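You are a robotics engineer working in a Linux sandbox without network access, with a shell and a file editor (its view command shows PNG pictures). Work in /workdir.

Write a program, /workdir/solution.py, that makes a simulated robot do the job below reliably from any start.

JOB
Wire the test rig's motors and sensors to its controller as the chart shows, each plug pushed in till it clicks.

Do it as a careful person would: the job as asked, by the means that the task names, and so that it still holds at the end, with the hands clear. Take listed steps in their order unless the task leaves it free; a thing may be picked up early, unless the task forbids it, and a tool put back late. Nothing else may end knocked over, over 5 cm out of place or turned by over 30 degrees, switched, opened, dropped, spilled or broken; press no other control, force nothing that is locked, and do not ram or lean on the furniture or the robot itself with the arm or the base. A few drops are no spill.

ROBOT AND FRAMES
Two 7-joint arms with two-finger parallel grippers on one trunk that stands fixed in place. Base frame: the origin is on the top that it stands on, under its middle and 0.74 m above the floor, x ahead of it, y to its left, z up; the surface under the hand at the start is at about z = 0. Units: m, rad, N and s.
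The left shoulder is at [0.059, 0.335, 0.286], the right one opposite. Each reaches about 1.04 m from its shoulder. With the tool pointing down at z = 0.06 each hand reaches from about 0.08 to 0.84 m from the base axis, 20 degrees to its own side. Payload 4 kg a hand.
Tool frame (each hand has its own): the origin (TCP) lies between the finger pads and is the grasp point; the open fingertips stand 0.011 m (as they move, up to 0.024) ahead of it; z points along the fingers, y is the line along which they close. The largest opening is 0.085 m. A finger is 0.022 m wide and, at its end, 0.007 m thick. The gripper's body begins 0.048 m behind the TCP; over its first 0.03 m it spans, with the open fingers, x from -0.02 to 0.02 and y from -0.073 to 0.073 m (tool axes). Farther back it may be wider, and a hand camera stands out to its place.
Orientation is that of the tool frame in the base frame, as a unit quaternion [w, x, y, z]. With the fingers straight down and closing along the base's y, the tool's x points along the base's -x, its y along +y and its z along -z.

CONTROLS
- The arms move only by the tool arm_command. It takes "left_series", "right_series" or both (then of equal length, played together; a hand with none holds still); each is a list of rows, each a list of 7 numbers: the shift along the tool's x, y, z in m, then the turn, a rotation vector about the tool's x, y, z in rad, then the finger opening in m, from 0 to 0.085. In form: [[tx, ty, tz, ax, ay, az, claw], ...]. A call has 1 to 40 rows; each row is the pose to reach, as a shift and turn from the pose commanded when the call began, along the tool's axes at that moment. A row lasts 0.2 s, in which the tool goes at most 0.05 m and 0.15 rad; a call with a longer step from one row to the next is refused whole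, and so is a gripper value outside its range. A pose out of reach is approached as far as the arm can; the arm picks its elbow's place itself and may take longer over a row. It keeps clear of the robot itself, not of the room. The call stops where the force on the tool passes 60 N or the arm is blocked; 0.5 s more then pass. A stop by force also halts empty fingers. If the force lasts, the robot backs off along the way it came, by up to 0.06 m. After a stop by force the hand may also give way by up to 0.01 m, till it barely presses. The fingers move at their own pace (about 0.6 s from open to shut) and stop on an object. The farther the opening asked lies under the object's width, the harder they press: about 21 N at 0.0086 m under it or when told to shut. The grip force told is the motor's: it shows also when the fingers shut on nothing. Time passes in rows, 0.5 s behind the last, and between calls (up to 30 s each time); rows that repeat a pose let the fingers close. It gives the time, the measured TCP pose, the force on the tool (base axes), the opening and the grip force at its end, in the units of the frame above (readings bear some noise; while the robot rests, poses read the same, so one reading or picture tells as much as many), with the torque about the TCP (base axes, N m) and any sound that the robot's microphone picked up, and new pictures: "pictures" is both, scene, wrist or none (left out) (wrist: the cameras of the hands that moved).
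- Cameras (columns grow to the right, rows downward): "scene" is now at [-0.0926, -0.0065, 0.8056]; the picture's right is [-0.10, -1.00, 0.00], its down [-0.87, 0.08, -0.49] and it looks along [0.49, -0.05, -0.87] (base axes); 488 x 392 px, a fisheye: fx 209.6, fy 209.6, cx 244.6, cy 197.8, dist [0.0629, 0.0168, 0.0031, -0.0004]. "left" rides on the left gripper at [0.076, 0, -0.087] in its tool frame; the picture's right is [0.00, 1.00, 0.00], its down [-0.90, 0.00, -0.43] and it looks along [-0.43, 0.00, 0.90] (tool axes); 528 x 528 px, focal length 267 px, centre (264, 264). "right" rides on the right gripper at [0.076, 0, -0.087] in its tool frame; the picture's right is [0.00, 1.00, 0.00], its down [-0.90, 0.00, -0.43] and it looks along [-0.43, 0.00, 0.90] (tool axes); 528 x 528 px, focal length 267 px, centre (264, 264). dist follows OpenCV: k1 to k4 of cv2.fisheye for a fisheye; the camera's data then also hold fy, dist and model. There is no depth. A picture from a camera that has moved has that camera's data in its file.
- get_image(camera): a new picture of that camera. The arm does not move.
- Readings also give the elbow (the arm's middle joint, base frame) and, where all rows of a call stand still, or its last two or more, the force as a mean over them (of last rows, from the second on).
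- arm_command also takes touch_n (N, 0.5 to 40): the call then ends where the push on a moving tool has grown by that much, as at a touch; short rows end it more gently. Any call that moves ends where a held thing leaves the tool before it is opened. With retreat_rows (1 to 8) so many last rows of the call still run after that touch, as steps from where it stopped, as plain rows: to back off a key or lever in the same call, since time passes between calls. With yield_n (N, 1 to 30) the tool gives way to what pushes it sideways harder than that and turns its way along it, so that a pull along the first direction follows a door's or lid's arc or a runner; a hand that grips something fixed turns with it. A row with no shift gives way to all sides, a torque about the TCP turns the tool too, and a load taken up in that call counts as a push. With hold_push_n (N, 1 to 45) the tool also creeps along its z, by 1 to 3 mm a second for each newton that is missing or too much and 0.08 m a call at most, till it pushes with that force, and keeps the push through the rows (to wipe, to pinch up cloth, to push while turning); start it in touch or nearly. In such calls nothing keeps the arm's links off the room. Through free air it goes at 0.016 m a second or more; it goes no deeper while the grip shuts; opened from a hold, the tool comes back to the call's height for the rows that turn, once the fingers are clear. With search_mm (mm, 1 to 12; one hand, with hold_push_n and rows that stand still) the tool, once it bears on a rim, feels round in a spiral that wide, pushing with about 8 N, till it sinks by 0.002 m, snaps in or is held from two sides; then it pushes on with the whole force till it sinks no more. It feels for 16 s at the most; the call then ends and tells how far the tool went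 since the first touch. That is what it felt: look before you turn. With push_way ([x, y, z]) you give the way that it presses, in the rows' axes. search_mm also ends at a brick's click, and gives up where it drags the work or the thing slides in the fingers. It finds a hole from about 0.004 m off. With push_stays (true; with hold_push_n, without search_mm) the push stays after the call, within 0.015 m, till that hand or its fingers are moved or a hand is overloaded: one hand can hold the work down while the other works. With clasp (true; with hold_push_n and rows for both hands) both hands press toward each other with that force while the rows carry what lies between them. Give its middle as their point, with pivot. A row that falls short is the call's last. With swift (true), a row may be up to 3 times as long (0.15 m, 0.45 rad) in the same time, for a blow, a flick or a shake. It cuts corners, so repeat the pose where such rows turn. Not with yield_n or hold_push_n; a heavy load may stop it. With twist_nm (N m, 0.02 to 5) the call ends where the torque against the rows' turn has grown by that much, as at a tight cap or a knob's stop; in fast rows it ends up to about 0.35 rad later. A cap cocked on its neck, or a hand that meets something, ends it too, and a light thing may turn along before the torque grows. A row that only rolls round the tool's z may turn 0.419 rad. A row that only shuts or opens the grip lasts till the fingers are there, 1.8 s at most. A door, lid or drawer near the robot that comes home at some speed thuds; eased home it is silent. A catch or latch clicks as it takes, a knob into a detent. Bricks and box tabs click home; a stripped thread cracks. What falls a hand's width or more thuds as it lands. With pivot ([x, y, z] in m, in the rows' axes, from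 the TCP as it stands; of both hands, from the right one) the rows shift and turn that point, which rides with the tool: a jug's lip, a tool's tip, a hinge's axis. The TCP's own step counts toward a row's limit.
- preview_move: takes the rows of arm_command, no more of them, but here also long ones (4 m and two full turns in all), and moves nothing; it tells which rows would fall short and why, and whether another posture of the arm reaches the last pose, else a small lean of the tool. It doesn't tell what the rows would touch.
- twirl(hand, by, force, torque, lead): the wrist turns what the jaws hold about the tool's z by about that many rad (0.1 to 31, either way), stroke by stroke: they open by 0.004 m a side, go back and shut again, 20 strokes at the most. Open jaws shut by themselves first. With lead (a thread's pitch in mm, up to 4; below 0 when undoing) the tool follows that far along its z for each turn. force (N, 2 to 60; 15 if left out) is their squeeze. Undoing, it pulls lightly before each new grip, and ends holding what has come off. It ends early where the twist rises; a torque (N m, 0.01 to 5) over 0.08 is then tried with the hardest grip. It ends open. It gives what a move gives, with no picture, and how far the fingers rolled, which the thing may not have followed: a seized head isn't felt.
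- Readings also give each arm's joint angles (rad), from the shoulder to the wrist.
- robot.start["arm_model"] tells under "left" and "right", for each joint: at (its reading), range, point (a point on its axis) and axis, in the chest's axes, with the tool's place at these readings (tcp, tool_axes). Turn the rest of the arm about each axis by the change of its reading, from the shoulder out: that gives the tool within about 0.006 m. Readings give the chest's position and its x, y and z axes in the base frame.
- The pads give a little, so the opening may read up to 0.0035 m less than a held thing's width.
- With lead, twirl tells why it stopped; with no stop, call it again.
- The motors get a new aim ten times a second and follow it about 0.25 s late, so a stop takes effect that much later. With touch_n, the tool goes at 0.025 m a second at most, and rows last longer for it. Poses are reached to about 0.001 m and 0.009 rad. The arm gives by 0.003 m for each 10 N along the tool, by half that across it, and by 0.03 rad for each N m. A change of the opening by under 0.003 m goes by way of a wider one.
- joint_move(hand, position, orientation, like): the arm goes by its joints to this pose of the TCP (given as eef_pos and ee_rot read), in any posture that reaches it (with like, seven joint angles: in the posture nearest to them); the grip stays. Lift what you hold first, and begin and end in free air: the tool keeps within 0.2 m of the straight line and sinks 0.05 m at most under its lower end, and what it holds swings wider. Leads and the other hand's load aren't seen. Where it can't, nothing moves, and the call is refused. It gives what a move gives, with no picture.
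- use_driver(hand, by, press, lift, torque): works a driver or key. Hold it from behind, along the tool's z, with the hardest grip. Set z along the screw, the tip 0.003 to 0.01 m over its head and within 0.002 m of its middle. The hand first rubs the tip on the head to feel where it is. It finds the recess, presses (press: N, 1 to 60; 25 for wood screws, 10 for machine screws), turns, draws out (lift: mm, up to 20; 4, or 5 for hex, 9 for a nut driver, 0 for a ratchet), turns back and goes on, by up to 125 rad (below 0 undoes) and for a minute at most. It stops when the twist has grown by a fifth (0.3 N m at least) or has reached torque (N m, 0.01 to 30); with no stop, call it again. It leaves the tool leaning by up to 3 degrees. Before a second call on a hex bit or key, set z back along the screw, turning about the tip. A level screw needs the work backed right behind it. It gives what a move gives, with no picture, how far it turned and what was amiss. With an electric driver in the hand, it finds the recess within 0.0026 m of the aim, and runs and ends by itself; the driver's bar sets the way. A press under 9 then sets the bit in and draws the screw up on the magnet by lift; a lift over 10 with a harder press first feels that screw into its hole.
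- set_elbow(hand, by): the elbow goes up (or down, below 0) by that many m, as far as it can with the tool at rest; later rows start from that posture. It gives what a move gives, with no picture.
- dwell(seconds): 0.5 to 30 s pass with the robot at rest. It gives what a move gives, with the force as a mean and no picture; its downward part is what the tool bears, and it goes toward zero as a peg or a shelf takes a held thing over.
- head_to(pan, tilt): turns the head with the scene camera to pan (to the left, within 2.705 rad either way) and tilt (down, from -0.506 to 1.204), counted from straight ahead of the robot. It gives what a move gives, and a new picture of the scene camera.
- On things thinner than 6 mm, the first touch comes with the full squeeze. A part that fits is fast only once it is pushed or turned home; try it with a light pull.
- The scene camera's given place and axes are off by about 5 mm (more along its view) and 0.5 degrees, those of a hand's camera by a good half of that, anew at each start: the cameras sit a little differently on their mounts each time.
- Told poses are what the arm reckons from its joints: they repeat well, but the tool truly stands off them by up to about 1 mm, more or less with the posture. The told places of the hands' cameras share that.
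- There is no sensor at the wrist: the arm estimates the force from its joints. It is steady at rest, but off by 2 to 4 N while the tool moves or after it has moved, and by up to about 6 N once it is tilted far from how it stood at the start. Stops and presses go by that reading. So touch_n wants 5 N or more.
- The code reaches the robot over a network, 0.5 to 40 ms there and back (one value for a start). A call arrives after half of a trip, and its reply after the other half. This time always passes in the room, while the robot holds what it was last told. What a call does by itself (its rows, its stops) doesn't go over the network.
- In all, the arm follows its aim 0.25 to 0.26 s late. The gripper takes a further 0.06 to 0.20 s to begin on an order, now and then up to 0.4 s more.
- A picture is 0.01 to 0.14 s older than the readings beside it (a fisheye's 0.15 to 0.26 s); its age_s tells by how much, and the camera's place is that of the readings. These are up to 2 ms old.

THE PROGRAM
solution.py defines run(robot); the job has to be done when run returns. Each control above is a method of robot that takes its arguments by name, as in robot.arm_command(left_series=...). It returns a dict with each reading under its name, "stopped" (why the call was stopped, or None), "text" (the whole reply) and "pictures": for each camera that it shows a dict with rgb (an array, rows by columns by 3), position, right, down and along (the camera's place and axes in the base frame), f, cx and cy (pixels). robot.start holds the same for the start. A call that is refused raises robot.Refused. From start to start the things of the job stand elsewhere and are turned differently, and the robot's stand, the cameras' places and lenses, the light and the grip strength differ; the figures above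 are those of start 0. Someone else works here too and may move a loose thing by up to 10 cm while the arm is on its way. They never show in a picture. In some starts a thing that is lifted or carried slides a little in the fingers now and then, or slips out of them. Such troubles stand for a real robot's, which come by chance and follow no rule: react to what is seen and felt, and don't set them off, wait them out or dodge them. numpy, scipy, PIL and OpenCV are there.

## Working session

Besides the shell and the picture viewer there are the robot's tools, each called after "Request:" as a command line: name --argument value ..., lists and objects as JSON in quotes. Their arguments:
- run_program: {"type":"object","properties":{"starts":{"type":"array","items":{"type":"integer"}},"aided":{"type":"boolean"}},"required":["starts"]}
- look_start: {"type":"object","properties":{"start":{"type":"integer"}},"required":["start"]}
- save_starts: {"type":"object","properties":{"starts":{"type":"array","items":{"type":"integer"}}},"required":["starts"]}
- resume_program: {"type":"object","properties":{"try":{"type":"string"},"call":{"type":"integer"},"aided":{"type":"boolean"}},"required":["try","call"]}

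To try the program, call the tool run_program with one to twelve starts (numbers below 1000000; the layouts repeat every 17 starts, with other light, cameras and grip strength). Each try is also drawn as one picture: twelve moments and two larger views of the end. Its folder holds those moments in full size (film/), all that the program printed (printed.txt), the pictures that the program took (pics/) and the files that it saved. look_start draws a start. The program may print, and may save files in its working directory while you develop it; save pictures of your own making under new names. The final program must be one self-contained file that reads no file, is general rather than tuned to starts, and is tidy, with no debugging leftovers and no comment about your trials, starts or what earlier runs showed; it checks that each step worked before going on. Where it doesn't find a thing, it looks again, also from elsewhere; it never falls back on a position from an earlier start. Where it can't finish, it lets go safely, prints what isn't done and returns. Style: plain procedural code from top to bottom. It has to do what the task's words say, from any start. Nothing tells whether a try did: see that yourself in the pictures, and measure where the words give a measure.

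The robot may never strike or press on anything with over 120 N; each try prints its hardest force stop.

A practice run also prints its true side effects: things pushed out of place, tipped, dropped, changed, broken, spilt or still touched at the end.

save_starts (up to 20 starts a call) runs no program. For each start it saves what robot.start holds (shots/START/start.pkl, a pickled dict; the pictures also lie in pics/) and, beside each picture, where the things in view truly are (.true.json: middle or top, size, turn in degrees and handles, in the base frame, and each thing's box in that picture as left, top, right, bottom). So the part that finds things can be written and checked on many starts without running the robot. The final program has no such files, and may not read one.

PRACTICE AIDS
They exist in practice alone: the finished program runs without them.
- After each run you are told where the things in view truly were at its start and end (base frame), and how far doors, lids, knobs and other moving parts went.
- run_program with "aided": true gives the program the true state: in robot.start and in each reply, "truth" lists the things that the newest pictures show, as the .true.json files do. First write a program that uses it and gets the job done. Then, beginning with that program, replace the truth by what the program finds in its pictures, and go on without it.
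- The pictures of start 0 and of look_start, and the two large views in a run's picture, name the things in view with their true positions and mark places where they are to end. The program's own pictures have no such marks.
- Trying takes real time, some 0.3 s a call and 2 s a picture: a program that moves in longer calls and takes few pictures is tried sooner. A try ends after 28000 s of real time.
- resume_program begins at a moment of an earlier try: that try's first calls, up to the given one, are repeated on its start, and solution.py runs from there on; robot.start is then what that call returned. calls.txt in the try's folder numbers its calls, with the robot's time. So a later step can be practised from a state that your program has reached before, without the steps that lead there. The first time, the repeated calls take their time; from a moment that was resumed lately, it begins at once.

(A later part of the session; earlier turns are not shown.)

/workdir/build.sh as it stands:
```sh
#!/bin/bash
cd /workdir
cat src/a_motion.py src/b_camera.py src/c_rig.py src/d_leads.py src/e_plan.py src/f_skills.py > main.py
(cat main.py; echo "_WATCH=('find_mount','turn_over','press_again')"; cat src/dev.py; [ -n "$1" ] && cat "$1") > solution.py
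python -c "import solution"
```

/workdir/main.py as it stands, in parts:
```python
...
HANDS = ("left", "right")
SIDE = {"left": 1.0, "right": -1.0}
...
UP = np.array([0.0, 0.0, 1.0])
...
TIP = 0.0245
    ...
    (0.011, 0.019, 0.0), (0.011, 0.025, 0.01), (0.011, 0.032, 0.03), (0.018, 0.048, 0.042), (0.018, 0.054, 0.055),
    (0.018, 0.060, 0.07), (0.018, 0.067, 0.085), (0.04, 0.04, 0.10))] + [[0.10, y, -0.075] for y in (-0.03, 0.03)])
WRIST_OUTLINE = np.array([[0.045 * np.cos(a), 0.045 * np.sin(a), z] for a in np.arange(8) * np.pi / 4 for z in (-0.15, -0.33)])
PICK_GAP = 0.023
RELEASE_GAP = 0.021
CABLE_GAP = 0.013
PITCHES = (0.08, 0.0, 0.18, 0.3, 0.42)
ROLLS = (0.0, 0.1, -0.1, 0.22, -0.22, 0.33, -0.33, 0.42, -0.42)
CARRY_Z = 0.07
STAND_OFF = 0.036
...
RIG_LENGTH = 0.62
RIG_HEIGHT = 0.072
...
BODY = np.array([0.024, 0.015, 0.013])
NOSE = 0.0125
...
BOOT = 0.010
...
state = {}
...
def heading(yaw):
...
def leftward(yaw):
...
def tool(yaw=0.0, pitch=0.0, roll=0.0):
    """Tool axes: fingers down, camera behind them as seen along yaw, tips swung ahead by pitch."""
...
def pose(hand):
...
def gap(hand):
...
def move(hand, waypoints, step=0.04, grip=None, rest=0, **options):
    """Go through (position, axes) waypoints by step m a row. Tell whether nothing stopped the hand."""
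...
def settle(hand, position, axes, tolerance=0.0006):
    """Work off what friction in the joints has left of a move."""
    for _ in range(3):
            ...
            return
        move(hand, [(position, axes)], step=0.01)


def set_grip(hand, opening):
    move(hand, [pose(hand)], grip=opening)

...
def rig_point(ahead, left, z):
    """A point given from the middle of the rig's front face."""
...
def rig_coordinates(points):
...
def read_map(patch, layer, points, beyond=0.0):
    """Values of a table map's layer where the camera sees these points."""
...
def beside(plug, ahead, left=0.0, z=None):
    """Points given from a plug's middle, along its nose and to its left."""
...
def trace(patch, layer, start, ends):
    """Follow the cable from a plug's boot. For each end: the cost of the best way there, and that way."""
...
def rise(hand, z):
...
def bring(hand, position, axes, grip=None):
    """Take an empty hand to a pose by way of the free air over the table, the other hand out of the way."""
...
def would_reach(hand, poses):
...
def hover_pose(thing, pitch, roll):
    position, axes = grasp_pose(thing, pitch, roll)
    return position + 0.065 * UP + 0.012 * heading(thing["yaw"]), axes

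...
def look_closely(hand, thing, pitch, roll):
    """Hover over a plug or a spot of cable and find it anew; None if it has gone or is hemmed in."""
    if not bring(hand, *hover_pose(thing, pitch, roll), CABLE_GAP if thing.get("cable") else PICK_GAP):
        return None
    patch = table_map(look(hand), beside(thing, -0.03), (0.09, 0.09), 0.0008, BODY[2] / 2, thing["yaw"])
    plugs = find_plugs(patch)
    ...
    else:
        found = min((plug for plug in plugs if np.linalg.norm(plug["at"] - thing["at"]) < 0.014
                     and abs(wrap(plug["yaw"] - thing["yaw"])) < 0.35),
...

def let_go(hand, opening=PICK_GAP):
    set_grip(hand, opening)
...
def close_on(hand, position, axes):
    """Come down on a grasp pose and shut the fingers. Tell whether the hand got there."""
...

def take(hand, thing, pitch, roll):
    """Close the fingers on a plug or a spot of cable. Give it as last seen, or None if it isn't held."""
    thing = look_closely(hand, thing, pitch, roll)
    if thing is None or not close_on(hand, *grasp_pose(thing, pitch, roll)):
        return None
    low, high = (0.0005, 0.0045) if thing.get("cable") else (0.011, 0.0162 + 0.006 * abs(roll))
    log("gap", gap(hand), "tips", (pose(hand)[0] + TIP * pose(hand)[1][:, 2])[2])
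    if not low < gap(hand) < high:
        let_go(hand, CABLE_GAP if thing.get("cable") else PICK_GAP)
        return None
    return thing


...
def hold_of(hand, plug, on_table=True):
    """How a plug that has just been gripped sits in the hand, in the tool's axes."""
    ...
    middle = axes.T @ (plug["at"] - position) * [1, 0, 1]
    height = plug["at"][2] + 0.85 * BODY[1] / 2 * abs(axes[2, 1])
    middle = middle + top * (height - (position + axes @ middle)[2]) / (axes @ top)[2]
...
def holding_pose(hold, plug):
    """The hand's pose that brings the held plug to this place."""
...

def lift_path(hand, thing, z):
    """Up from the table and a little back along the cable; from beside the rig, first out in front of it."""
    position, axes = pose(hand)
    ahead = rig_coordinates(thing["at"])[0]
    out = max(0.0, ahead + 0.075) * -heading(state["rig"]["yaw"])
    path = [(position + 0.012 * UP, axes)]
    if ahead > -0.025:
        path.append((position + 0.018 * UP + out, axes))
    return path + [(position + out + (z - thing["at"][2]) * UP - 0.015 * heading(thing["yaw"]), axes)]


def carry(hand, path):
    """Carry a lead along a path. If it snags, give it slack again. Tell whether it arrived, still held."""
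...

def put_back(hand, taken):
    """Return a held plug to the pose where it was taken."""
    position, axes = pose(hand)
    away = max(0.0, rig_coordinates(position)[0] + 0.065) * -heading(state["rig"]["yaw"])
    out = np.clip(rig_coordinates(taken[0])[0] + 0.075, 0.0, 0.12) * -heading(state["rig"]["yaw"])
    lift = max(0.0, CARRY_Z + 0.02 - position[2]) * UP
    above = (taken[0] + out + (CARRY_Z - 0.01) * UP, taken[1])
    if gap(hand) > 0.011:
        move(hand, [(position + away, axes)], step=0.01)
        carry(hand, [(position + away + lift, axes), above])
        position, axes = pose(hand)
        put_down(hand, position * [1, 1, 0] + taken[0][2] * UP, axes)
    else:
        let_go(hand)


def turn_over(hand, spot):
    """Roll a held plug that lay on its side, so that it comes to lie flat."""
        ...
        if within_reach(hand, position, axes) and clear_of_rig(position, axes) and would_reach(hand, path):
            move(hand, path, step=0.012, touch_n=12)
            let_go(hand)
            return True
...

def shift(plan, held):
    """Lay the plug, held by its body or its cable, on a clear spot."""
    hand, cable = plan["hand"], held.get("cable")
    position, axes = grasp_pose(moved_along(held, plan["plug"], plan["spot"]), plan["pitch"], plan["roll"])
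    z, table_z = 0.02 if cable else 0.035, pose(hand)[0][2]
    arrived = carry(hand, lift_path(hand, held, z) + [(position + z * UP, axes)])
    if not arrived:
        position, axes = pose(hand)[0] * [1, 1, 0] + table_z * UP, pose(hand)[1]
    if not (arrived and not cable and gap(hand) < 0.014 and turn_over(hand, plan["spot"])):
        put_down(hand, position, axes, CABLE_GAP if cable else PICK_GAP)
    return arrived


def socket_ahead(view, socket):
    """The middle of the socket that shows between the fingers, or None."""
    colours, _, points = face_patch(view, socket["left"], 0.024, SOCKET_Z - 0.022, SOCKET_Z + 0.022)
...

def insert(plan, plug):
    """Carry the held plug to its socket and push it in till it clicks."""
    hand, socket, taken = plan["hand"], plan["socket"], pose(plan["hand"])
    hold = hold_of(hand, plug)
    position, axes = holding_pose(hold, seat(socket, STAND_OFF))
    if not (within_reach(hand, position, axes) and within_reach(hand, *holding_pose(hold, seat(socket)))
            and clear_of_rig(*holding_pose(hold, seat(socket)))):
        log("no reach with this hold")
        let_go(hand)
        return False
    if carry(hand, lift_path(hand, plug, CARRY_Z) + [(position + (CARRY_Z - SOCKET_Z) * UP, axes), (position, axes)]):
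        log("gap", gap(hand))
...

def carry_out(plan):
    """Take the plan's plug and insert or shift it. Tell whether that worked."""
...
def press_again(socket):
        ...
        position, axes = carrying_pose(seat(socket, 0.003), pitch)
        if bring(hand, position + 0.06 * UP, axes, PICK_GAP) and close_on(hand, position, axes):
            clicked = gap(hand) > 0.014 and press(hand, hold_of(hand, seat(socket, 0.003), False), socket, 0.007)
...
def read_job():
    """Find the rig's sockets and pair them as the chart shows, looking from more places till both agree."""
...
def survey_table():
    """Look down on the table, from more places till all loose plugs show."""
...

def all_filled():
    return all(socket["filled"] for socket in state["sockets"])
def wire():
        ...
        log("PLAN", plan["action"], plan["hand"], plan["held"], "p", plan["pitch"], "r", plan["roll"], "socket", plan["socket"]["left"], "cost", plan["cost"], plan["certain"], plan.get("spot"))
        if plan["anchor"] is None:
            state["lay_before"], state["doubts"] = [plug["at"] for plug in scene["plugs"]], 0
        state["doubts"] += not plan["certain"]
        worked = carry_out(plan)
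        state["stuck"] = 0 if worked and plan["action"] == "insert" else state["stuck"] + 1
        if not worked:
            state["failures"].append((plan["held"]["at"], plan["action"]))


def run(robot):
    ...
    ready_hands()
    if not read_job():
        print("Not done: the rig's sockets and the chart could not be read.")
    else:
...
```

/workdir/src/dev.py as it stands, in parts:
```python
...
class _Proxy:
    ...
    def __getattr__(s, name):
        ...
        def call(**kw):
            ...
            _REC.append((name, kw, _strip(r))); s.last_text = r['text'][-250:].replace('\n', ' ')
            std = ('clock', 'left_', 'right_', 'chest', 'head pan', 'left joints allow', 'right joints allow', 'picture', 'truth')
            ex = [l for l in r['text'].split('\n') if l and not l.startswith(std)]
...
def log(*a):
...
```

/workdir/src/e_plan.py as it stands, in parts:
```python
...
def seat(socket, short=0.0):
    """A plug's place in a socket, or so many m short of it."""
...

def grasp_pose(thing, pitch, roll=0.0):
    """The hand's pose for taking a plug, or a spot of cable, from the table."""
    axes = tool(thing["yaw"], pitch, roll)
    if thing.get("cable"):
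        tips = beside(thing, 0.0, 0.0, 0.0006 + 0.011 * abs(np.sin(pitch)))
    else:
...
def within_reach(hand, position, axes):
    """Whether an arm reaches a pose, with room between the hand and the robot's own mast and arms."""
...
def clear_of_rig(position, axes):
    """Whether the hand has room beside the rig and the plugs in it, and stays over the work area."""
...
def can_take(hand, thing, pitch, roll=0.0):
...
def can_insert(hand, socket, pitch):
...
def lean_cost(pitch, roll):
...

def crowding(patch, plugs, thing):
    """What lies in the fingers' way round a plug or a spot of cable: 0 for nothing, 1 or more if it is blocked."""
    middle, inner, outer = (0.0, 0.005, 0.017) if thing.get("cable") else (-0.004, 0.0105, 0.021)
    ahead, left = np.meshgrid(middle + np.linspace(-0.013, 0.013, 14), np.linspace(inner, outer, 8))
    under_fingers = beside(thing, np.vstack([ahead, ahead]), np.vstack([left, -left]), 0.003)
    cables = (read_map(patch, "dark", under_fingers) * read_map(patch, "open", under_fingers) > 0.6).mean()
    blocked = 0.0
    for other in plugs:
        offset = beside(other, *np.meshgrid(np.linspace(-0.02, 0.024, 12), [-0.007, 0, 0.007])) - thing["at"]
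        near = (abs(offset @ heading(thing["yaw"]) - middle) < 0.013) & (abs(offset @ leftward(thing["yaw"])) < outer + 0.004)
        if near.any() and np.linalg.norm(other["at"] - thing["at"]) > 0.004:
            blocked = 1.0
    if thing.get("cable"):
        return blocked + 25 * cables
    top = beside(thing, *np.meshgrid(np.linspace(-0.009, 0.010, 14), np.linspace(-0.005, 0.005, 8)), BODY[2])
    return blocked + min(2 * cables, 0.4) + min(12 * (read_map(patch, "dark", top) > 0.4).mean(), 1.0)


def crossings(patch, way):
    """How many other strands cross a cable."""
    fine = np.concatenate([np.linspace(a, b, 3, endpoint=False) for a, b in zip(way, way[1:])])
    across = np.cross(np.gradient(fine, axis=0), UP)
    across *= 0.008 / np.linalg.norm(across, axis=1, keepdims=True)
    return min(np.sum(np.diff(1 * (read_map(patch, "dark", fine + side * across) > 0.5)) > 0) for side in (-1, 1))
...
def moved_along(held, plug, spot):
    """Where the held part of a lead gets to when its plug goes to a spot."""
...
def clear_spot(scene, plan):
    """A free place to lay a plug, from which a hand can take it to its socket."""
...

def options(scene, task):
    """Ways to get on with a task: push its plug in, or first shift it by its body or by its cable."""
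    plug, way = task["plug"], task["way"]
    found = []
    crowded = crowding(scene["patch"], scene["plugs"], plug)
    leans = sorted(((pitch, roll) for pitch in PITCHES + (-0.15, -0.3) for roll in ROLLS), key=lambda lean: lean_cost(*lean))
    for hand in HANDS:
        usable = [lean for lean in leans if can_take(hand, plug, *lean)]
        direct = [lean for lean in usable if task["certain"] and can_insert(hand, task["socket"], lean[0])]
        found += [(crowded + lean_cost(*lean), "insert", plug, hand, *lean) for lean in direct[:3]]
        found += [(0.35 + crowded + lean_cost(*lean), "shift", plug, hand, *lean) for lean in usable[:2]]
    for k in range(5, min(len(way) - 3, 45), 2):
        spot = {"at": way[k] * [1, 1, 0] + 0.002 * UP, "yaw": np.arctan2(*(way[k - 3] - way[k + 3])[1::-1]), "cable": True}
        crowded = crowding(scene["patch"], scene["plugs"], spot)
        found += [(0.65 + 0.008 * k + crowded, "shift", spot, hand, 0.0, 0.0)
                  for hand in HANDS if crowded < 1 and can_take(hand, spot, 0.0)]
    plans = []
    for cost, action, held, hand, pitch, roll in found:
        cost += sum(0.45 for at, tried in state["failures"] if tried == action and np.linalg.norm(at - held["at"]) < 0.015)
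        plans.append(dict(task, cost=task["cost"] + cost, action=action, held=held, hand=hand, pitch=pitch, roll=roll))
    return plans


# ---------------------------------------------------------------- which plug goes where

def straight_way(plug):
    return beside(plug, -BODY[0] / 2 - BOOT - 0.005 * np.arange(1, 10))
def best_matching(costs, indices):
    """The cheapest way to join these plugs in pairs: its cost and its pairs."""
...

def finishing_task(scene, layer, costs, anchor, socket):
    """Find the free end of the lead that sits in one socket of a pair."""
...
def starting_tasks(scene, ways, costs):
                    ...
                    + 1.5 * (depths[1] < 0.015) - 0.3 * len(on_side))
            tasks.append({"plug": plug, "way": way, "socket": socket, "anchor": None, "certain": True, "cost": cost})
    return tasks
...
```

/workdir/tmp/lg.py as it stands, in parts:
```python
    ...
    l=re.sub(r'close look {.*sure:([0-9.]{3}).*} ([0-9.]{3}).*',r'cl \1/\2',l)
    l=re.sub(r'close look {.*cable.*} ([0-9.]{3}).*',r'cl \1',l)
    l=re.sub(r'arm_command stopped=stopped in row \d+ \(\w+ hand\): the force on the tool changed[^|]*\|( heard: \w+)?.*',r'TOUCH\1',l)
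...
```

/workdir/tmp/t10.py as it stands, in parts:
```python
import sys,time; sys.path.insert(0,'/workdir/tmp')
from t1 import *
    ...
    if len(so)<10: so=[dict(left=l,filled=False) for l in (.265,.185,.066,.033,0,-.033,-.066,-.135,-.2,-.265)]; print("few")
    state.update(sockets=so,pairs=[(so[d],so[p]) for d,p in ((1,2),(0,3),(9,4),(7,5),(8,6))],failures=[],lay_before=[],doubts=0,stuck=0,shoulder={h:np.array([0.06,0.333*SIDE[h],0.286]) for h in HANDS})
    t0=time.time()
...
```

```bash
cd /workdir && cat > tmp/ed.py <<'E'
def sub(path, old, new):
    path='/workdir/src/'+path
    s=open(path).read()
    assert s.count(old)==1, (path, old[:70], s.count(old))
    open(path,'w').write(s.replace(old,new))
def fn(path, name, new):
    """replace a whole top-level function"""
    import re
    path='/workdir/src/'+path
    s=open(path).read()
    a=s.index('\ndef %s('%name)+1
    m=re.search(r'\n\n\n(?=def |# -----)',s[a:])
    b=a+m.start()+1 if m else len(s)
    open(path,'w').write(s[:a]+new.strip('\n')+'\n'+s[b:] if new.strip() else s[:a]+s[b+2:])
E
python - <<'E'
import sys; sys.path.insert(0,'/workdir/tmp')
from ed import *
p='a_motion.py'
sub(p,"""(0.04, 0.04, 0.10))] + [[0.10, y, -0.075] for y in (-0.03, 0.03)])""","""(0.04, 0.04, 0.10))]
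    + [[x, y, -0.075] for x in (0.06, 0.08, 0.10) for y in (-0.03, 0.0, 0.03)])""")
sub(p,"""PICK_GAP = 0.023
RELEASE_GAP = 0.021
CABLE_GAP = 0.013
""","""RELEASE_GAP = 0.021
GRIPS = {"body": {"ahead": -0.004, "z": 0.0038, "opening": 0.023, "holds": (0.011, 0.0162)},
         "boot": {"ahead": -0.026, "z": 0.0035, "opening": 0.014, "holds": (0.002, 0.009)},
         "cable": {"ahead": 0.0, "z": 0.0006, "opening": 0.013, "holds": (0.0005, 0.0045)}}
""")
p='e_plan.py'
fn(p,'grasp_pose','''
def grip_of(thing):
    """How a thing is taken: a plug by its body, unless it says by its boot, or a spot of cable."""
    return thing.get("by", "body")


def grasp_pose(thing, pitch, roll=0.0):
    """The hand's pose for taking a plug, or a spot of cable, from the table."""
    axes, grip = tool(thing["yaw"], pitch, roll), GRIPS[grip_of(thing)]
    z = max(grip["z"], 0.0004 + 0.015 * abs(np.sin(roll))) + 0.011 * abs(np.sin(pitch))
    return beside(thing, grip["ahead"], 0.0, z) - TIP * axes[:, 2], axes
''')
fn(p,'crowding','''
def crowding(patch, plugs, thing):
    """What lies in the fingers' way round a plug or a spot of cable: 0 for nothing, 1 or more if it is blocked."""
    by = grip_of(thing)
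    middle, inner = GRIPS[by]["ahead"], GRIPS[by]["opening"] / 2
    ahead, left = np.meshgrid(middle + np.linspace(-0.013, 0.013, 14), inner + np.linspace(-0.001, 0.01, 8))
    under_fingers = beside(thing, np.vstack([ahead, ahead]), np.vstack([left, -left]), 0.003)
    cables = (read_map(patch, "dark", under_fingers) * read_map(patch, "open", under_fingers) > 0.6).mean()
    along = np.linspace(-BODY[0] / 2 - BOOT, BODY[0] / 2 + NOSE, 20)
    outline = np.outer([-1, 0, 1], np.where(abs(along) < 0.013, BODY[1] / 2, 0.0045))
    room = 1.0
    for other in plugs:
        if by == "cable" or np.linalg.norm(other["at"] - thing["at"]) > 0.004:
            offset = beside(other, np.tile(along, (3, 1)), outline) - thing["at"]
            room = min(room, np.maximum(abs(offset @ heading(thing["yaw"]) - middle) - 0.011,
                                        abs(offset @ leftward(thing["yaw"])) - inner - 0.007).min())
    blocked = 1.0 if room < 0.0015 else 0.2 * (room < 0.005)
    if by == "cable":
        return blocked + 25 * cables
    top = beside(thing, *np.meshgrid(np.linspace(-0.009, 0.010, 14), np.linspace(-0.005, 0.005, 8)), BODY[2])
    covered = min(12 * (read_map(patch, "dark", top) > 0.4).mean(), 1.0)
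    return blocked + min(2 * cables, 0.4) + covered * (by == "body")
''')
fn(p,'options','''
def options(scene, task):
    """Ways to get on with a task: push its plug in, or first shift it by its body, its boot or its cable."""
    plug, way = task["plug"], task["way"]
    boot, found = dict(plug, by="boot"), []
    leans = sorted(((pitch, roll) for pitch in PITCHES + (-0.15, -0.3) for roll in ROLLS), key=lambda lean: lean_cost(*lean))
    for hand in HANDS:
        usable = [lean for lean in leans if can_take(hand, plug, *lean)]
        direct = [lean for lean in usable if task["certain"] and can_insert(hand, task["socket"], lean[0])]
        found += [(0.0, "insert", plug, hand, *lean) for lean in direct[:3]]
        found += [(0.35, "shift", plug, hand, *lean) for lean in usable[:2]]
        found += [(0.55, "shift", boot, hand, *lean) for lean in leans
                  if abs(lean[0]) < 0.2 and abs(lean[1]) < 0.25 and can_take(hand, boot, *lean)][:2]
        for k in range(3, min(len(way) - 3, 45), 2):
            spot = {"at": way[k] * [1, 1, 0] + 0.002 * UP, "yaw": np.arctan2(*(way[k - 3] - way[k + 3])[1::-1]), "by": "cable"}
            if can_take(hand, spot, 0.0):
                found.append((0.8 + 0.012 * k, "shift", spot, hand, 0.0, 0.0))
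    plans = []
    for cost, action, held, hand, pitch, roll in found:
        crowded = crowding(scene["patch"], scene["plugs"], held)
        cost += task["cost"] + lean_cost(pitch, roll) + crowded + 1.5 * (crowded >= 1)
        cost += sum(0.5 for at, step in state["failures"]
                    if step in (action, grip_of(held)) and np.linalg.norm(at - held["at"]) < 0.015)
        plans.append(dict(task, cost=cost, action=action, held=held, hand=hand, pitch=pitch, roll=roll))
    return plans
''')
fn(p,'finishing_task','''
def nearness(plug, places):
    return max((np.exp(-(np.linalg.norm((plug["at"] - at)[:2]) / 0.012) ** 2) for at in places), default=0.0)


def finishing_task(scene, layer, costs, anchor, socket):
    """Find the free end of the lead that sits in one socket of a pair, by its cable and by what has moved."""
    plugs = scene["plugs"]
    traced = trace(scene["patch"], layer, seat(anchor), plugs)
    totals = np.array([traced[k][0] + 0.5 * best_matching(costs, [i for i in range(len(plugs)) if i != k])[0]
                       + 3.0 * (nearness(plug, state["others"]) - nearness(plug, state["own"]))
                       for k, plug in enumerate(plugs)])
    k = totals.argmin()
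    way = straight_way(plugs[k]) if traced[k][1] is None else traced[k][1][::-1]
    certain = np.sum(totals < totals[k] + 2.0) == 1 and (traced[k][1] is not None or len(plugs) == 1)
    log("totals", np.sort(totals)[:3], traced[k][0])
    return {"plug": plugs[k], "partner": None, "way": way, "socket": socket, "anchor": anchor,
            "certain": certain or state["doubts"] > 2, "cost": 0.0}
''')
sub(p,'''            tasks.append({"plug": plug, "way": way, "socket": socket, "anchor": None, "certain": True, "cost": cost})''',
'''            tasks.append({"plug": plug, "partner": plugs[partners[k]] if k in partners else None, "way": way,
                          "socket": socket, "anchor": None, "certain": True, "cost": cost})''')
p='f_skills.py'
sub(p,'''CABLE_GAP if thing.get("cable") else PICK_GAP):
        return None
    patch''','''GRIPS[grip_of(thing)]["opening"]):
        return None
    patch''')
sub(p,'''    if thing.get("cable"):
        along''','''    if grip_of(thing) == "cable":
        along''')
sub(p,'''        found = min((plug for plug in plugs if np.linalg.norm(plug["at"] - thing["at"]) < 0.014''','''        found = min((dict(thing, **plug) for plug in plugs if np.linalg.norm(plug["at"] - thing["at"]) < 0.014''')
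sub(p,'''    return position + 0.065 * UP + 0.012 * heading(thing["yaw"]), axes''','''    return position + 0.065 * UP + (0.008 - GRIPS[grip_of(thing)]["ahead"]) * heading(thing["yaw"]), axes''')
sub(p,"def let_go(hand, opening=PICK_GAP):","def let_go(hand, opening):")
fn(p,'take','''
def take(hand, thing, pitch, roll):
    """Close the fingers on a plug or a spot of cable. Give it as last seen, or None if it isn't held."""
    grip, thing = GRIPS[grip_of(thing)], look_closely(hand, thing, pitch, roll)
    if thing is None or not close_on(hand, *grasp_pose(thing, pitch, roll)):
        return None
    log("gap", gap(hand), "tips", (pose(hand)[0] + TIP * pose(hand)[1][:, 2])[2])
    if not grip["holds"][0] < gap(hand) < grip["holds"][1] + 0.006 * abs(roll):
        let_go(hand, grip["opening"])
        return None
    return thing
''')
sub(p,"plug[\"at\"][2] + 0.85 * BODY[1] / 2 * abs(axes[2, 1])","plug[\"at\"][2] + 0.002 * abs(axes[2, 1])")
fn(p,'lift_path','''
def lift_path(hand, thing, z):
    """Up from the table and back along the cable; from beside the rig, first out in front of it."""
    position, axes = pose(hand)
    ahead = rig_coordinates(thing["at"])[0]
    out = max(0.0, ahead + 0.075) * -heading(state["rig"]["yaw"])
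    back = -heading(thing["yaw"]) * (0.015 if grip_of(thing) == "body" else 0.03)
    path = [(position + 0.012 * UP if grip_of(thing) == "body" else position + 0.004 * UP + back, axes)]
    if ahead > -0.025:
        path.append((position + 0.018 * UP + out, axes))
    return path + [(position + out + back + (z - thing["at"][2]) * UP, axes)]
''')
sub(p,'''axes)], step=0.01)
    return False


def put_down(hand, position, axes, opening=PICK_GAP):''','''axes)], step=0.01, touch_n=10)
    return False


def put_down(hand, position, axes, opening):''')
fn(p,'put_back','''
def put_back(hand, taken):
    """Return a held plug to where it was taken, or as far toward there as its lead allows."""
    position, axes = pose(hand)
    outward = -heading(state["rig"]["yaw"])
    if gap(hand) > 0.0015:
        away = position + np.clip(rig_coordinates(position)[0] + 0.065, 0.0, 0.05) * outward
        above = taken[0] + np.clip(rig_coordinates(taken[0])[0] + 0.075, 0.0, 0.05) * outward + 0.05 * UP
        if position[2] > taken[0][2] + 0.02:
            move(hand, [(away, axes)], step=0.005, touch_n=14)
            carry(hand, rise(hand, CARRY_Z + 0.02) + [(above, taken[1])])
        position, axes = pose(hand)
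        put_down(hand, position * [1, 1, 0] + taken[0][2] * UP, axes, GRIPS["body"]["opening"])
    else:
        let_go(hand, GRIPS["body"]["opening"])
''')
sub(p,'''            move(hand, path, step=0.012, touch_n=12)
            let_go(hand)''','''            move(hand, path, step=0.012, touch_n=12)
            let_go(hand, GRIPS["body"]["opening"])''')
fn(p,'shift','''
def shift(plan, held):
    """Lay the held plug on a clear spot."""
    hand, by = plan["hand"], grip_of(held)
    position, axes = grasp_pose(moved_along(held, plan["plug"], plan["spot"]), plan["pitch"], plan["roll"])
    z, table_z = 0.02 if by == "cable" else 0.03, pose(hand)[0][2]
    arrived = carry(hand, lift_path(hand, held, z) + [(position + z * UP, axes)])
    if not arrived:
        position, axes = pose(hand)[0] * [1, 1, 0] + table_z * UP, pose(hand)[1]
    elif plan["certain"] and plan["anchor"]:
        state["own"] = [plan["spot"]["at"]]
    if not (arrived and by == "body" and on_its_side(hand) and turn_over(hand, plan["spot"])):
        put_down(hand, position, axes, GRIPS[by]["opening"])
    return arrived
''')
sub(p,'''def turn_over(hand, spot):''','''def on_its_side(hand):
    return gap(hand) < (BODY[1] + BODY[2]) / 2


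def turn_over(hand, spot):''')
sub(p,'''def insert(plan, plug):
    """Carry the held plug to its socket and push it in till it clicks."""
    hand, socket, taken = plan["hand"], plan["socket"], pose(plan["hand"])
    hold = hold_of(hand, plug)
    position, axes = holding_pose(hold, seat(socket, STAND_OFF))
    if not (within_reach(hand, position, axes) and within_reach(hand, *holding_pose(hold, seat(socket)))
            and clear_of_rig(*holding_pose(hold, seat(socket)))):
        log("no reach with this hold")
        let_go(hand)
        return False
''','''def fit_to_insert(hand, hold, socket):
    """Whether the plug, held like this, can be seated before the fingers meet the rig."""
    position, axes = holding_pose(hold, seat(socket))
    fingers = position + np.array([[-0.011, 0.0, TIP], [-0.011, 0.0, -0.015]]) @ axes.T
    return (not on_its_side(hand) and rig_coordinates(fingers)[0].max() < -0.001
            and would_reach(hand, [holding_pose(hold, seat(socket, short)) for short in (STAND_OFF, -0.004)]))


def insert(plan, plug, hold):
    """Carry the held plug to its socket and push it in till it clicks."""
    hand, socket, taken = plan["hand"], plan["socket"], pose(plan["hand"])
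    position, axes = holding_pose(hold, seat(socket, STAND_OFF))
''')
fn(p,'carry_out','''
def carry_out(scene, plan):
    """Take the plan's plug and insert or shift it. Give the step that failed, or None."""
    hand = plan["hand"]
    held = take(hand, plan["held"], plan["pitch"], plan["roll"])
    if held is None:
        return grip_of(plan["held"])
    if plan["action"] == "insert":
        hold = hold_of(hand, held)
        if fit_to_insert(hand, hold, plan["socket"]):
            return None if insert(plan, held, hold) else "insert"
        log("unfit hold")
        plan.update(action="shift", spot=clear_spot(scene, plan)[1])
        if plan["spot"] is None:
            let_go(hand, GRIPS["body"]["opening"])
            return "body"
    return None if shift(plan, held) else "shift"
''')
sub(p,'''axes, PICK_GAP) and close_on''','''axes, RELEASE_GAP) and close_on''')
sub(p,'''def all_filled():''','''def lift_rig_off(plug):
    """If the rig's end stands on this plug's cable, lift that end and set it down just behind the cable."""
    ahead, left, _ = rig_coordinates(beside(plug, -np.linspace(0.02, 0.15, 27)))
    under = ahead[(abs(left) < RIG_LENGTH / 2) & (ahead > 0.002)]
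    side = np.sign(left[0])
    if not len(under) or abs(rig_coordinates(plug["at"])[1]) < RIG_LENGTH / 2:
        return False
    last, inner = [socket["left"] for socket in sorted(state["sockets"], key=lambda each: -side * each["left"])[:2]]
    back, yaw, opening = min(under[0] + 0.018, 0.08), state["rig"]["yaw"], 0.78 * abs(last - inner)
    position, axes = rig_point(0.035, last, RIG_HEIGHT + 0.002), tool(yaw)
    log("lift rig", back, opening)
    for hand in sorted(HANDS, key=lambda each: -side * SIDE[each]):
        if within_reach(hand, position, axes) and bring(hand, position + 0.06 * UP, axes, opening):
            if close_on(hand, position, axes) and gap(hand) > 0.6 * opening:
                end = position + back * heading(yaw), tool(yaw - side * back / RIG_LENGTH)
                log("rig gap", gap(hand))
                move(hand, [(position + 0.014 * UP, axes), (end[0] + 0.014 * UP, end[1]), end], step=0.003, rest=1)
            let_go(hand, opening)
            return True
    return False


def prepare():
    """Read the job, and see to it that the rig stands on none of the leads."""
    for _ in range(3):
        if not read_job():
            return False
        if not any(lift_rig_off(plug) for plug in survey_table()["plugs"]):
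            break
    return True


def all_filled():''')
sub(p,'''        if plan["anchor"] is None:
            state["lay_before"], state["doubts"] = [plug["at"] for plug in scene["plugs"]], 0
        state["doubts"] += not plan["certain"]
        worked = carry_out(plan)
        state["stuck"] = 0 if worked and plan["action"] == "insert" else state["stuck"] + 1
        if not worked:
            state["failures"].append((plan["held"]["at"], plan["action"]))
''','''        if plan["certain"]:
            state["own"] = [plan["plug"]["at"]] if plan["anchor"] else []
            state["others"] = [plug["at"] for plug in scene["plugs"] if plug is not plan["plug"] and plug is not plan["partner"]]
        state["doubts"] = state["doubts"] + (not plan["certain"]) if plan["anchor"] else 0
        failed = carry_out(scene, plan)
        state["stuck"] = 0 if plan["socket"]["filled"] else state["stuck"] + 1
        if failed:
            state["failures"].append((plan["held"]["at"], failed))
''')
sub(p,"lay_before=[],","own=[], others=[],")
sub(p,'''    if not read_job():
        print(''','''    if not prepare():
        print(''')
E
sed -i "s/std = ('clock',/std = ('stops so far', 'clock',/" src/dev.py
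sed -i 's/lay_before=\[\]/own=[],others=[]/; s/\.get(.cable.)/.get("by")/' tmp/t10.py
sed -i 's/close look {.\*cable.\*}/close look {.*cable.*}/' tmp/lg.py
./build.sh && grep -n "PICK_GAP\|CABLE_GAP\|\"cable\")" main.py; python tmp/t10.py | grep board
```

```text
0 board [0.0016 0.     0.    ] t 4.5 1.2 insert left [-0.043 -0.23   0.006] None 0.0 0.33 -0.2 0.8 None
1 board [ 0.0004 -0.      0.    ] t 3.6 0.7 insert right [-0.045  0.209  0.006] None 0.0 -0.33 0.185 0.61 None
3 board [ 0.0002 -0.      0.    ] t 2.9 0.7 insert left [-0.058 -0.223  0.006] None 0.08 0.1 -0.202 0.27 None
5 board [ 0.0025 -0.      0.    ] t 3.7 0.8 insert left [-0.057 -0.189  0.006] None 0.08 0.1 -0.2 0.56 None
7 board [ 0.0016 -0.      0.    ] t 4.0 1.1 insert left [-0.041 -0.27   0.006] None 0.0 0.33 -0.2 0.36 None
10 board [ 0.0007 -0.      0.    ] t 4.2 1.1 insert left [-0.079 -0.303  0.006] None 0.18 0.0 -0.2 0.45 None
15 board [0.0008 0.     0.    ] t 3.5 0.7 insert left [-0.038 -0.25   0.006] None 0.0 0.33 -0.205 0.7 None
```

```bash
cd /workdir && ./build.sh && wc -l src/*.py solution.py && ls runs | tail -20
```

```text
   134 src/a_motion.py
    85 src/b_camera.py
   185 src/c_rig.py
   140 src/d_leads.py
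    48 src/dev.py
   239 src/e_plan.py
   547 src/f_skills.py
  1379 solution.py
  2757 total
006_start3
006_start5
006_start7
007_start0
007_start1
007_start10
007_start12
008_start0
009_start0
009_start1
009_start10
009_start12
010_start0
010_start1
010_start10
010_start11
010_start2
010_start4
010_start7
010_start9
```

```bash
cd /workdir && cat src/a_motion.py src/b_camera.py
```

```text
"""Wire a test rig's motors and sensors to its controller as the chart behind it shows."""
import cv2
import numpy as np
from scipy.ndimage import map_coordinates, maximum_filter, median_filter
from scipy.optimize import linear_sum_assignment
from scipy.sparse import csr_matrix
from scipy.sparse.csgraph import dijkstra
from scipy.spatial.transform import Rotation

HANDS = ("left", "right")
SIDE = {"left": 1.0, "right": -1.0}
OTHER = {"left": "right", "right": "left"}
UP = np.array([0.0, 0.0, 1.0])

# The hand, in m.
OPEN = 0.085
TIP = 0.0245
WRIST = 0.3095
CAMERA = np.array([0.076, 0.0, -0.087])
EDGE_BIAS = np.array([0.0011, 0.0, 0.0019])
HAND_OUTLINE = np.array([[sx * x, sy * y, TIP - back] for sx in (-1, 1) for sy in (-1, 0, 1) for x, y, back in (
    (0.011, 0.019, 0.0), (0.011, 0.025, 0.01), (0.011, 0.032, 0.03), (0.018, 0.048, 0.042), (0.018, 0.054, 0.055),
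    (0.018, 0.060, 0.07), (0.018, 0.067, 0.085), (0.04, 0.04, 0.10))]
    + [[x, y, -0.075] for x in (0.06, 0.08, 0.10) for y in (-0.03, 0.0, 0.03)])
WRIST_OUTLINE = np.array([[0.045 * np.cos(a), 0.045 * np.sin(a), z] for a in np.arange(8) * np.pi / 4 for z in (-0.15, -0.33)])
RELEASE_GAP = 0.021
GRIPS = {"body": {"ahead": -0.004, "z": 0.0038, "opening": 0.023, "holds": (0.011, 0.0162)},
         "boot": {"ahead": -0.026, "z": 0.0035, "opening": 0.014, "holds": (0.002, 0.009)},
         "cable": {"ahead": 0.0, "z": 0.0006, "opening": 0.013, "holds": (0.0005, 0.0045)}}
PITCHES = (0.08, 0.0, 0.18, 0.3, 0.42)
ROLLS = (0.0, 0.1, -0.1, 0.22, -0.22, 0.33, -0.33, 0.42, -0.42)
CARRY_Z = 0.07
STAND_OFF = 0.036

# The rig and its leads, in m.
RIG_LENGTH = 0.62
RIG_HEIGHT = 0.072
BOARD_HEIGHT = 0.025
SOCKET_Z = 0.036
BODY = np.array([0.024, 0.015, 0.013])
NOSE = 0.0125
NOSE_HEIGHT = 0.0072
BOOT = 0.010
BOOT_RADIUS = 0.004
CABLE = 0.403
NO_WAY = 12.0

state = {}


# ---------------------------------------------------------------- moving

def heading(yaw):
    return np.array([np.cos(yaw), np.sin(yaw), 0.0])


def leftward(yaw):
    return heading(yaw + np.pi / 2)


def wrap(angle):
    return (angle + np.pi) % (2 * np.pi) - np.pi


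def tool(yaw=0.0, pitch=0.0, roll=0.0):
    """Tool axes: fingers down, camera behind them as seen along yaw, tips swung ahead by pitch."""
    return Rotation.from_euler("ZYX", [yaw, -pitch, roll]).as_matrix() @ np.diag([-1.0, 1.0, -1.0])


def pose(hand):
    w, x, y, z = state["last"][hand + "_ee_rot"]
    return np.array(state["last"][hand + "_eef_pos"], float), Rotation.from_quat([x, y, z, w]).as_matrix()


def gap(hand):
    return state["last"][hand + "_finger_gap"]


def row(hand, start, position, axes):
    shift = start[1].T @ (position - start[0])
    turn = Rotation.from_matrix(start[1].T @ axes).as_rotvec()
    return [float(v) for v in (*shift, *turn, state["grip"][hand])]


def heard(sound):
    return sound in str(state["last"].get("heard"))


def command(hand, rows, **options):
    """Play rows on one arm, listening for a plug that pops out of its socket."""
    state["last"] = state["robot"].arm_command(**{hand + "_series": rows}, **options)
    state["popped"] = state["popped"] or heard("pop")


def move(hand, waypoints, step=0.04, grip=None, rest=0, **options):
    """Go through (position, axes) waypoints by step m a row. Tell whether nothing stopped the hand."""
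    if grip is not None:
        state["grip"][hand] = grip
    path, (p0, r0) = [], pose(hand)
    for p1, r1 in waypoints:
        turn = Rotation.from_matrix(r0.T @ r1).as_rotvec()
        n = int(np.ceil(max(1, np.linalg.norm(p1 - p0) / step, np.linalg.norm(turn) / min(0.13, 5 * step))))
        for t in np.arange(1, n + 1) / n:
            path.append((p0 + t * (p1 - p0), r0 @ Rotation.from_rotvec(t * turn).as_matrix()))
        p0, r0 = np.asarray(p1, float), r1
    path += path[-1:] * rest
    for first in range(0, len(path), 40):
        start = pose(hand)
        if first and np.linalg.norm(start[0] - path[first - 1][0]) > 0.008:
            return False
        command(hand, [row(hand, start, p, r) for p, r in path[first:first + 40]], **options)
        if state["last"]["stopped"]:
            return False
    return np.linalg.norm(pose(hand)[0] - p0) < 0.008


def settle(hand, position, axes, tolerance=0.0006):
    """Work off what friction in the joints has left of a move."""
    for _ in range(3):
        p, r = pose(hand)
        if np.linalg.norm(position - p) < tolerance and Rotation.from_matrix(r.T @ axes).magnitude() < 0.012:
            return
        move(hand, [(position, axes)], step=0.01)


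def set_grip(hand, opening):
    move(hand, [pose(hand)], grip=opening)


def swing(hand, position, axes, like):
    x, y, z, w = Rotation.from_matrix(axes).as_quat()
    state["last"] = state["robot"].joint_move(hand=hand, position=[float(v) for v in position],
                                              orientation=[float(v) for v in (w, x, y, z)], like=like)


# ---------------------------------------------------------------- cameras

def project(view, points):
    """Pixel (column, row) of points, with pixel middles at whole numbers."""
    local = (np.asarray(points, float) - view["position"]) @ view["axes"].T
    return view["f"] * local[..., :2] / np.maximum(local[..., 2:], 1e-3) + view["centre"]


def at_height(view, points, z):
    """Slide points along their sight lines to the height z."""
    rays = np.asarray(points, float) - view["position"]
    return view["position"] + rays * ((z - view["position"][2]) / rays[..., 2])[..., None]


def sample(view, points):
    """Colours seen at a 2-D array of points, and whether each lies in the picture short of the fingertips."""
    pixels = project(view, points).astype(np.float32)
    colours = cv2.remap(view["rgb"], pixels[..., 0], pixels[..., 1], cv2.INTER_LINEAR)
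    free = (pixels.min(-1) >= 0) & (pixels[..., 0] <= view["rgb"].shape[1] - 1) & (pixels[..., 1] < view["tip_row"])
    return colours, free


def grid(origin, first, first_steps, second, second_steps):
    return origin + first_steps[:, None, None] * first + second_steps[None, :, None] * second


def look(hand):
    """Take a picture with a hand's camera, and place the camera by the hand's pose."""
    picture = state["robot"].get_image(camera=hand)["pictures"][hand]
    position, axes = pose(hand)
    view = {"rgb": picture["rgb"].astype(np.float32), "f": picture["f"],
            "centre": np.array([picture["cx"], picture["cy"]]) - 0.5,
            "axes": np.array([picture["right"], picture["down"], picture["along"]], float),
            "position": position + axes @ state["mount"][hand], "tcp": position, "tool": axes}
    ahead = TIP - (TIP - 0.011) * (gap(hand) / OPEN) ** 2
    view["tip_row"] = project(view, position + axes @ [0.011, 0.0, ahead])[1] - 3
    return view


def find_mount(views):
    """The camera's place on the hand, from the edges of the open fingers in its pictures."""
    light = np.max([view["rgb"].mean(2) for view in views], 0)
    light = cv2.GaussianBlur(np.minimum(light, np.median(light[:250])), (0, 0), 0.7)
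    edge, outward = [], []
    for side in (-1, 1):
        for t in np.linspace(0, 1, 10):
            edge += [[-0.011, side * OPEN / 2, -0.018 + 0.026 * t], [-0.009 + 0.016 * t, side * OPEN / 2, 0.011],
                     [0.011, side * (OPEN / 2 + 0.002 + 0.005 * t), 0.011]]
            outward += [[0, -side, 0], [0, -side, 0], [0, 0, 1]]
    edge, outward = np.array(edge), np.array(outward, float)
    camera = dict(views[0], position=np.zeros(3), axes=views[0]["axes"] @ views[0]["tool"])
    mount = CAMERA + EDGE_BIAS
    for step, n, width in ((0.001, 8, 0.0012), (0.0003, 4, 0.0006), (0.0001, 4, 0.0005)):
        trials = mount + step * (np.indices([2 * n + 1] * 3).reshape(3, -1).T - n)
        out, inside = (project(camera, edge + s * width * outward - trials[:, None]).T[::-1] for s in (1, -1))
        contrast = map_coordinates(light, out, order=1) - map_coordinates(light, inside, order=1)
        mount = trials[np.sqrt(np.clip(contrast, 0, None)).sum(0).argmax()]
    return mount - EDGE_BIAS


def table_map(view, middle, half, cell, z, yaw=0.0):
    """A patch of the table from above: how dark and how blue each cell is against the bare table."""
    steps = [np.arange(-round(h / cell), round(h / cell) + 1) * cell for h in half]
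    points = grid(np.array([middle[0], middle[1], z]), heading(yaw), steps[0], leftward(yaw), steps[1])
    colours, seen = sample(view, points)
    colours = colours + 2.0
    open_table = seen & ~hidden_by_rig(view, points)
    ground = np.median(colours[open_table if open_table.any() else ~open_table], 0)
    small = (max(2, int(half[1] / 0.003)), max(2, int(half[0] / 0.003)))
    for spread, low, high in ((0.07, 0.6, 1.4), (0.045, 0.8, 1.2), (0.035, 0.88, 1.12)):
        ratio = colours / ground
        light = ratio.mean(2)
        bare = open_table & (light > low) & (light < high) & (np.ptp(ratio, axis=2) < spread * light + 0.02)
        weighted = np.dstack([colours, np.ones_like(light)]) * bare[..., None]
        weighted = cv2.resize(weighted.astype(np.float32), small, interpolation=cv2.INTER_AREA)
        weighted = cv2.GaussianBlur(weighted, (0, 0), 2.0) + 0.01 * cv2.GaussianBlur(weighted, (0, 0), 10)
        weighted = cv2.resize(weighted, light.shape[::-1])
        ground = (weighted[..., :3] + 1e-6 * ground) / (weighted[..., 3:] + 1e-6)
    ratio = (colours / ground).astype(np.float32)
    light = ratio.mean(2)
    return {"view": view, "points": points, "cell": cell, "yaw": yaw, "seen": seen, "open": open_table,
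            "light": np.where(seen, light, 1), "dark": np.clip((0.78 - light) / 0.38, 0, 1) * seen,
            "blue": np.clip(ratio[..., 2] - ratio[..., 0], -0.08, 0.25) * seen}
```

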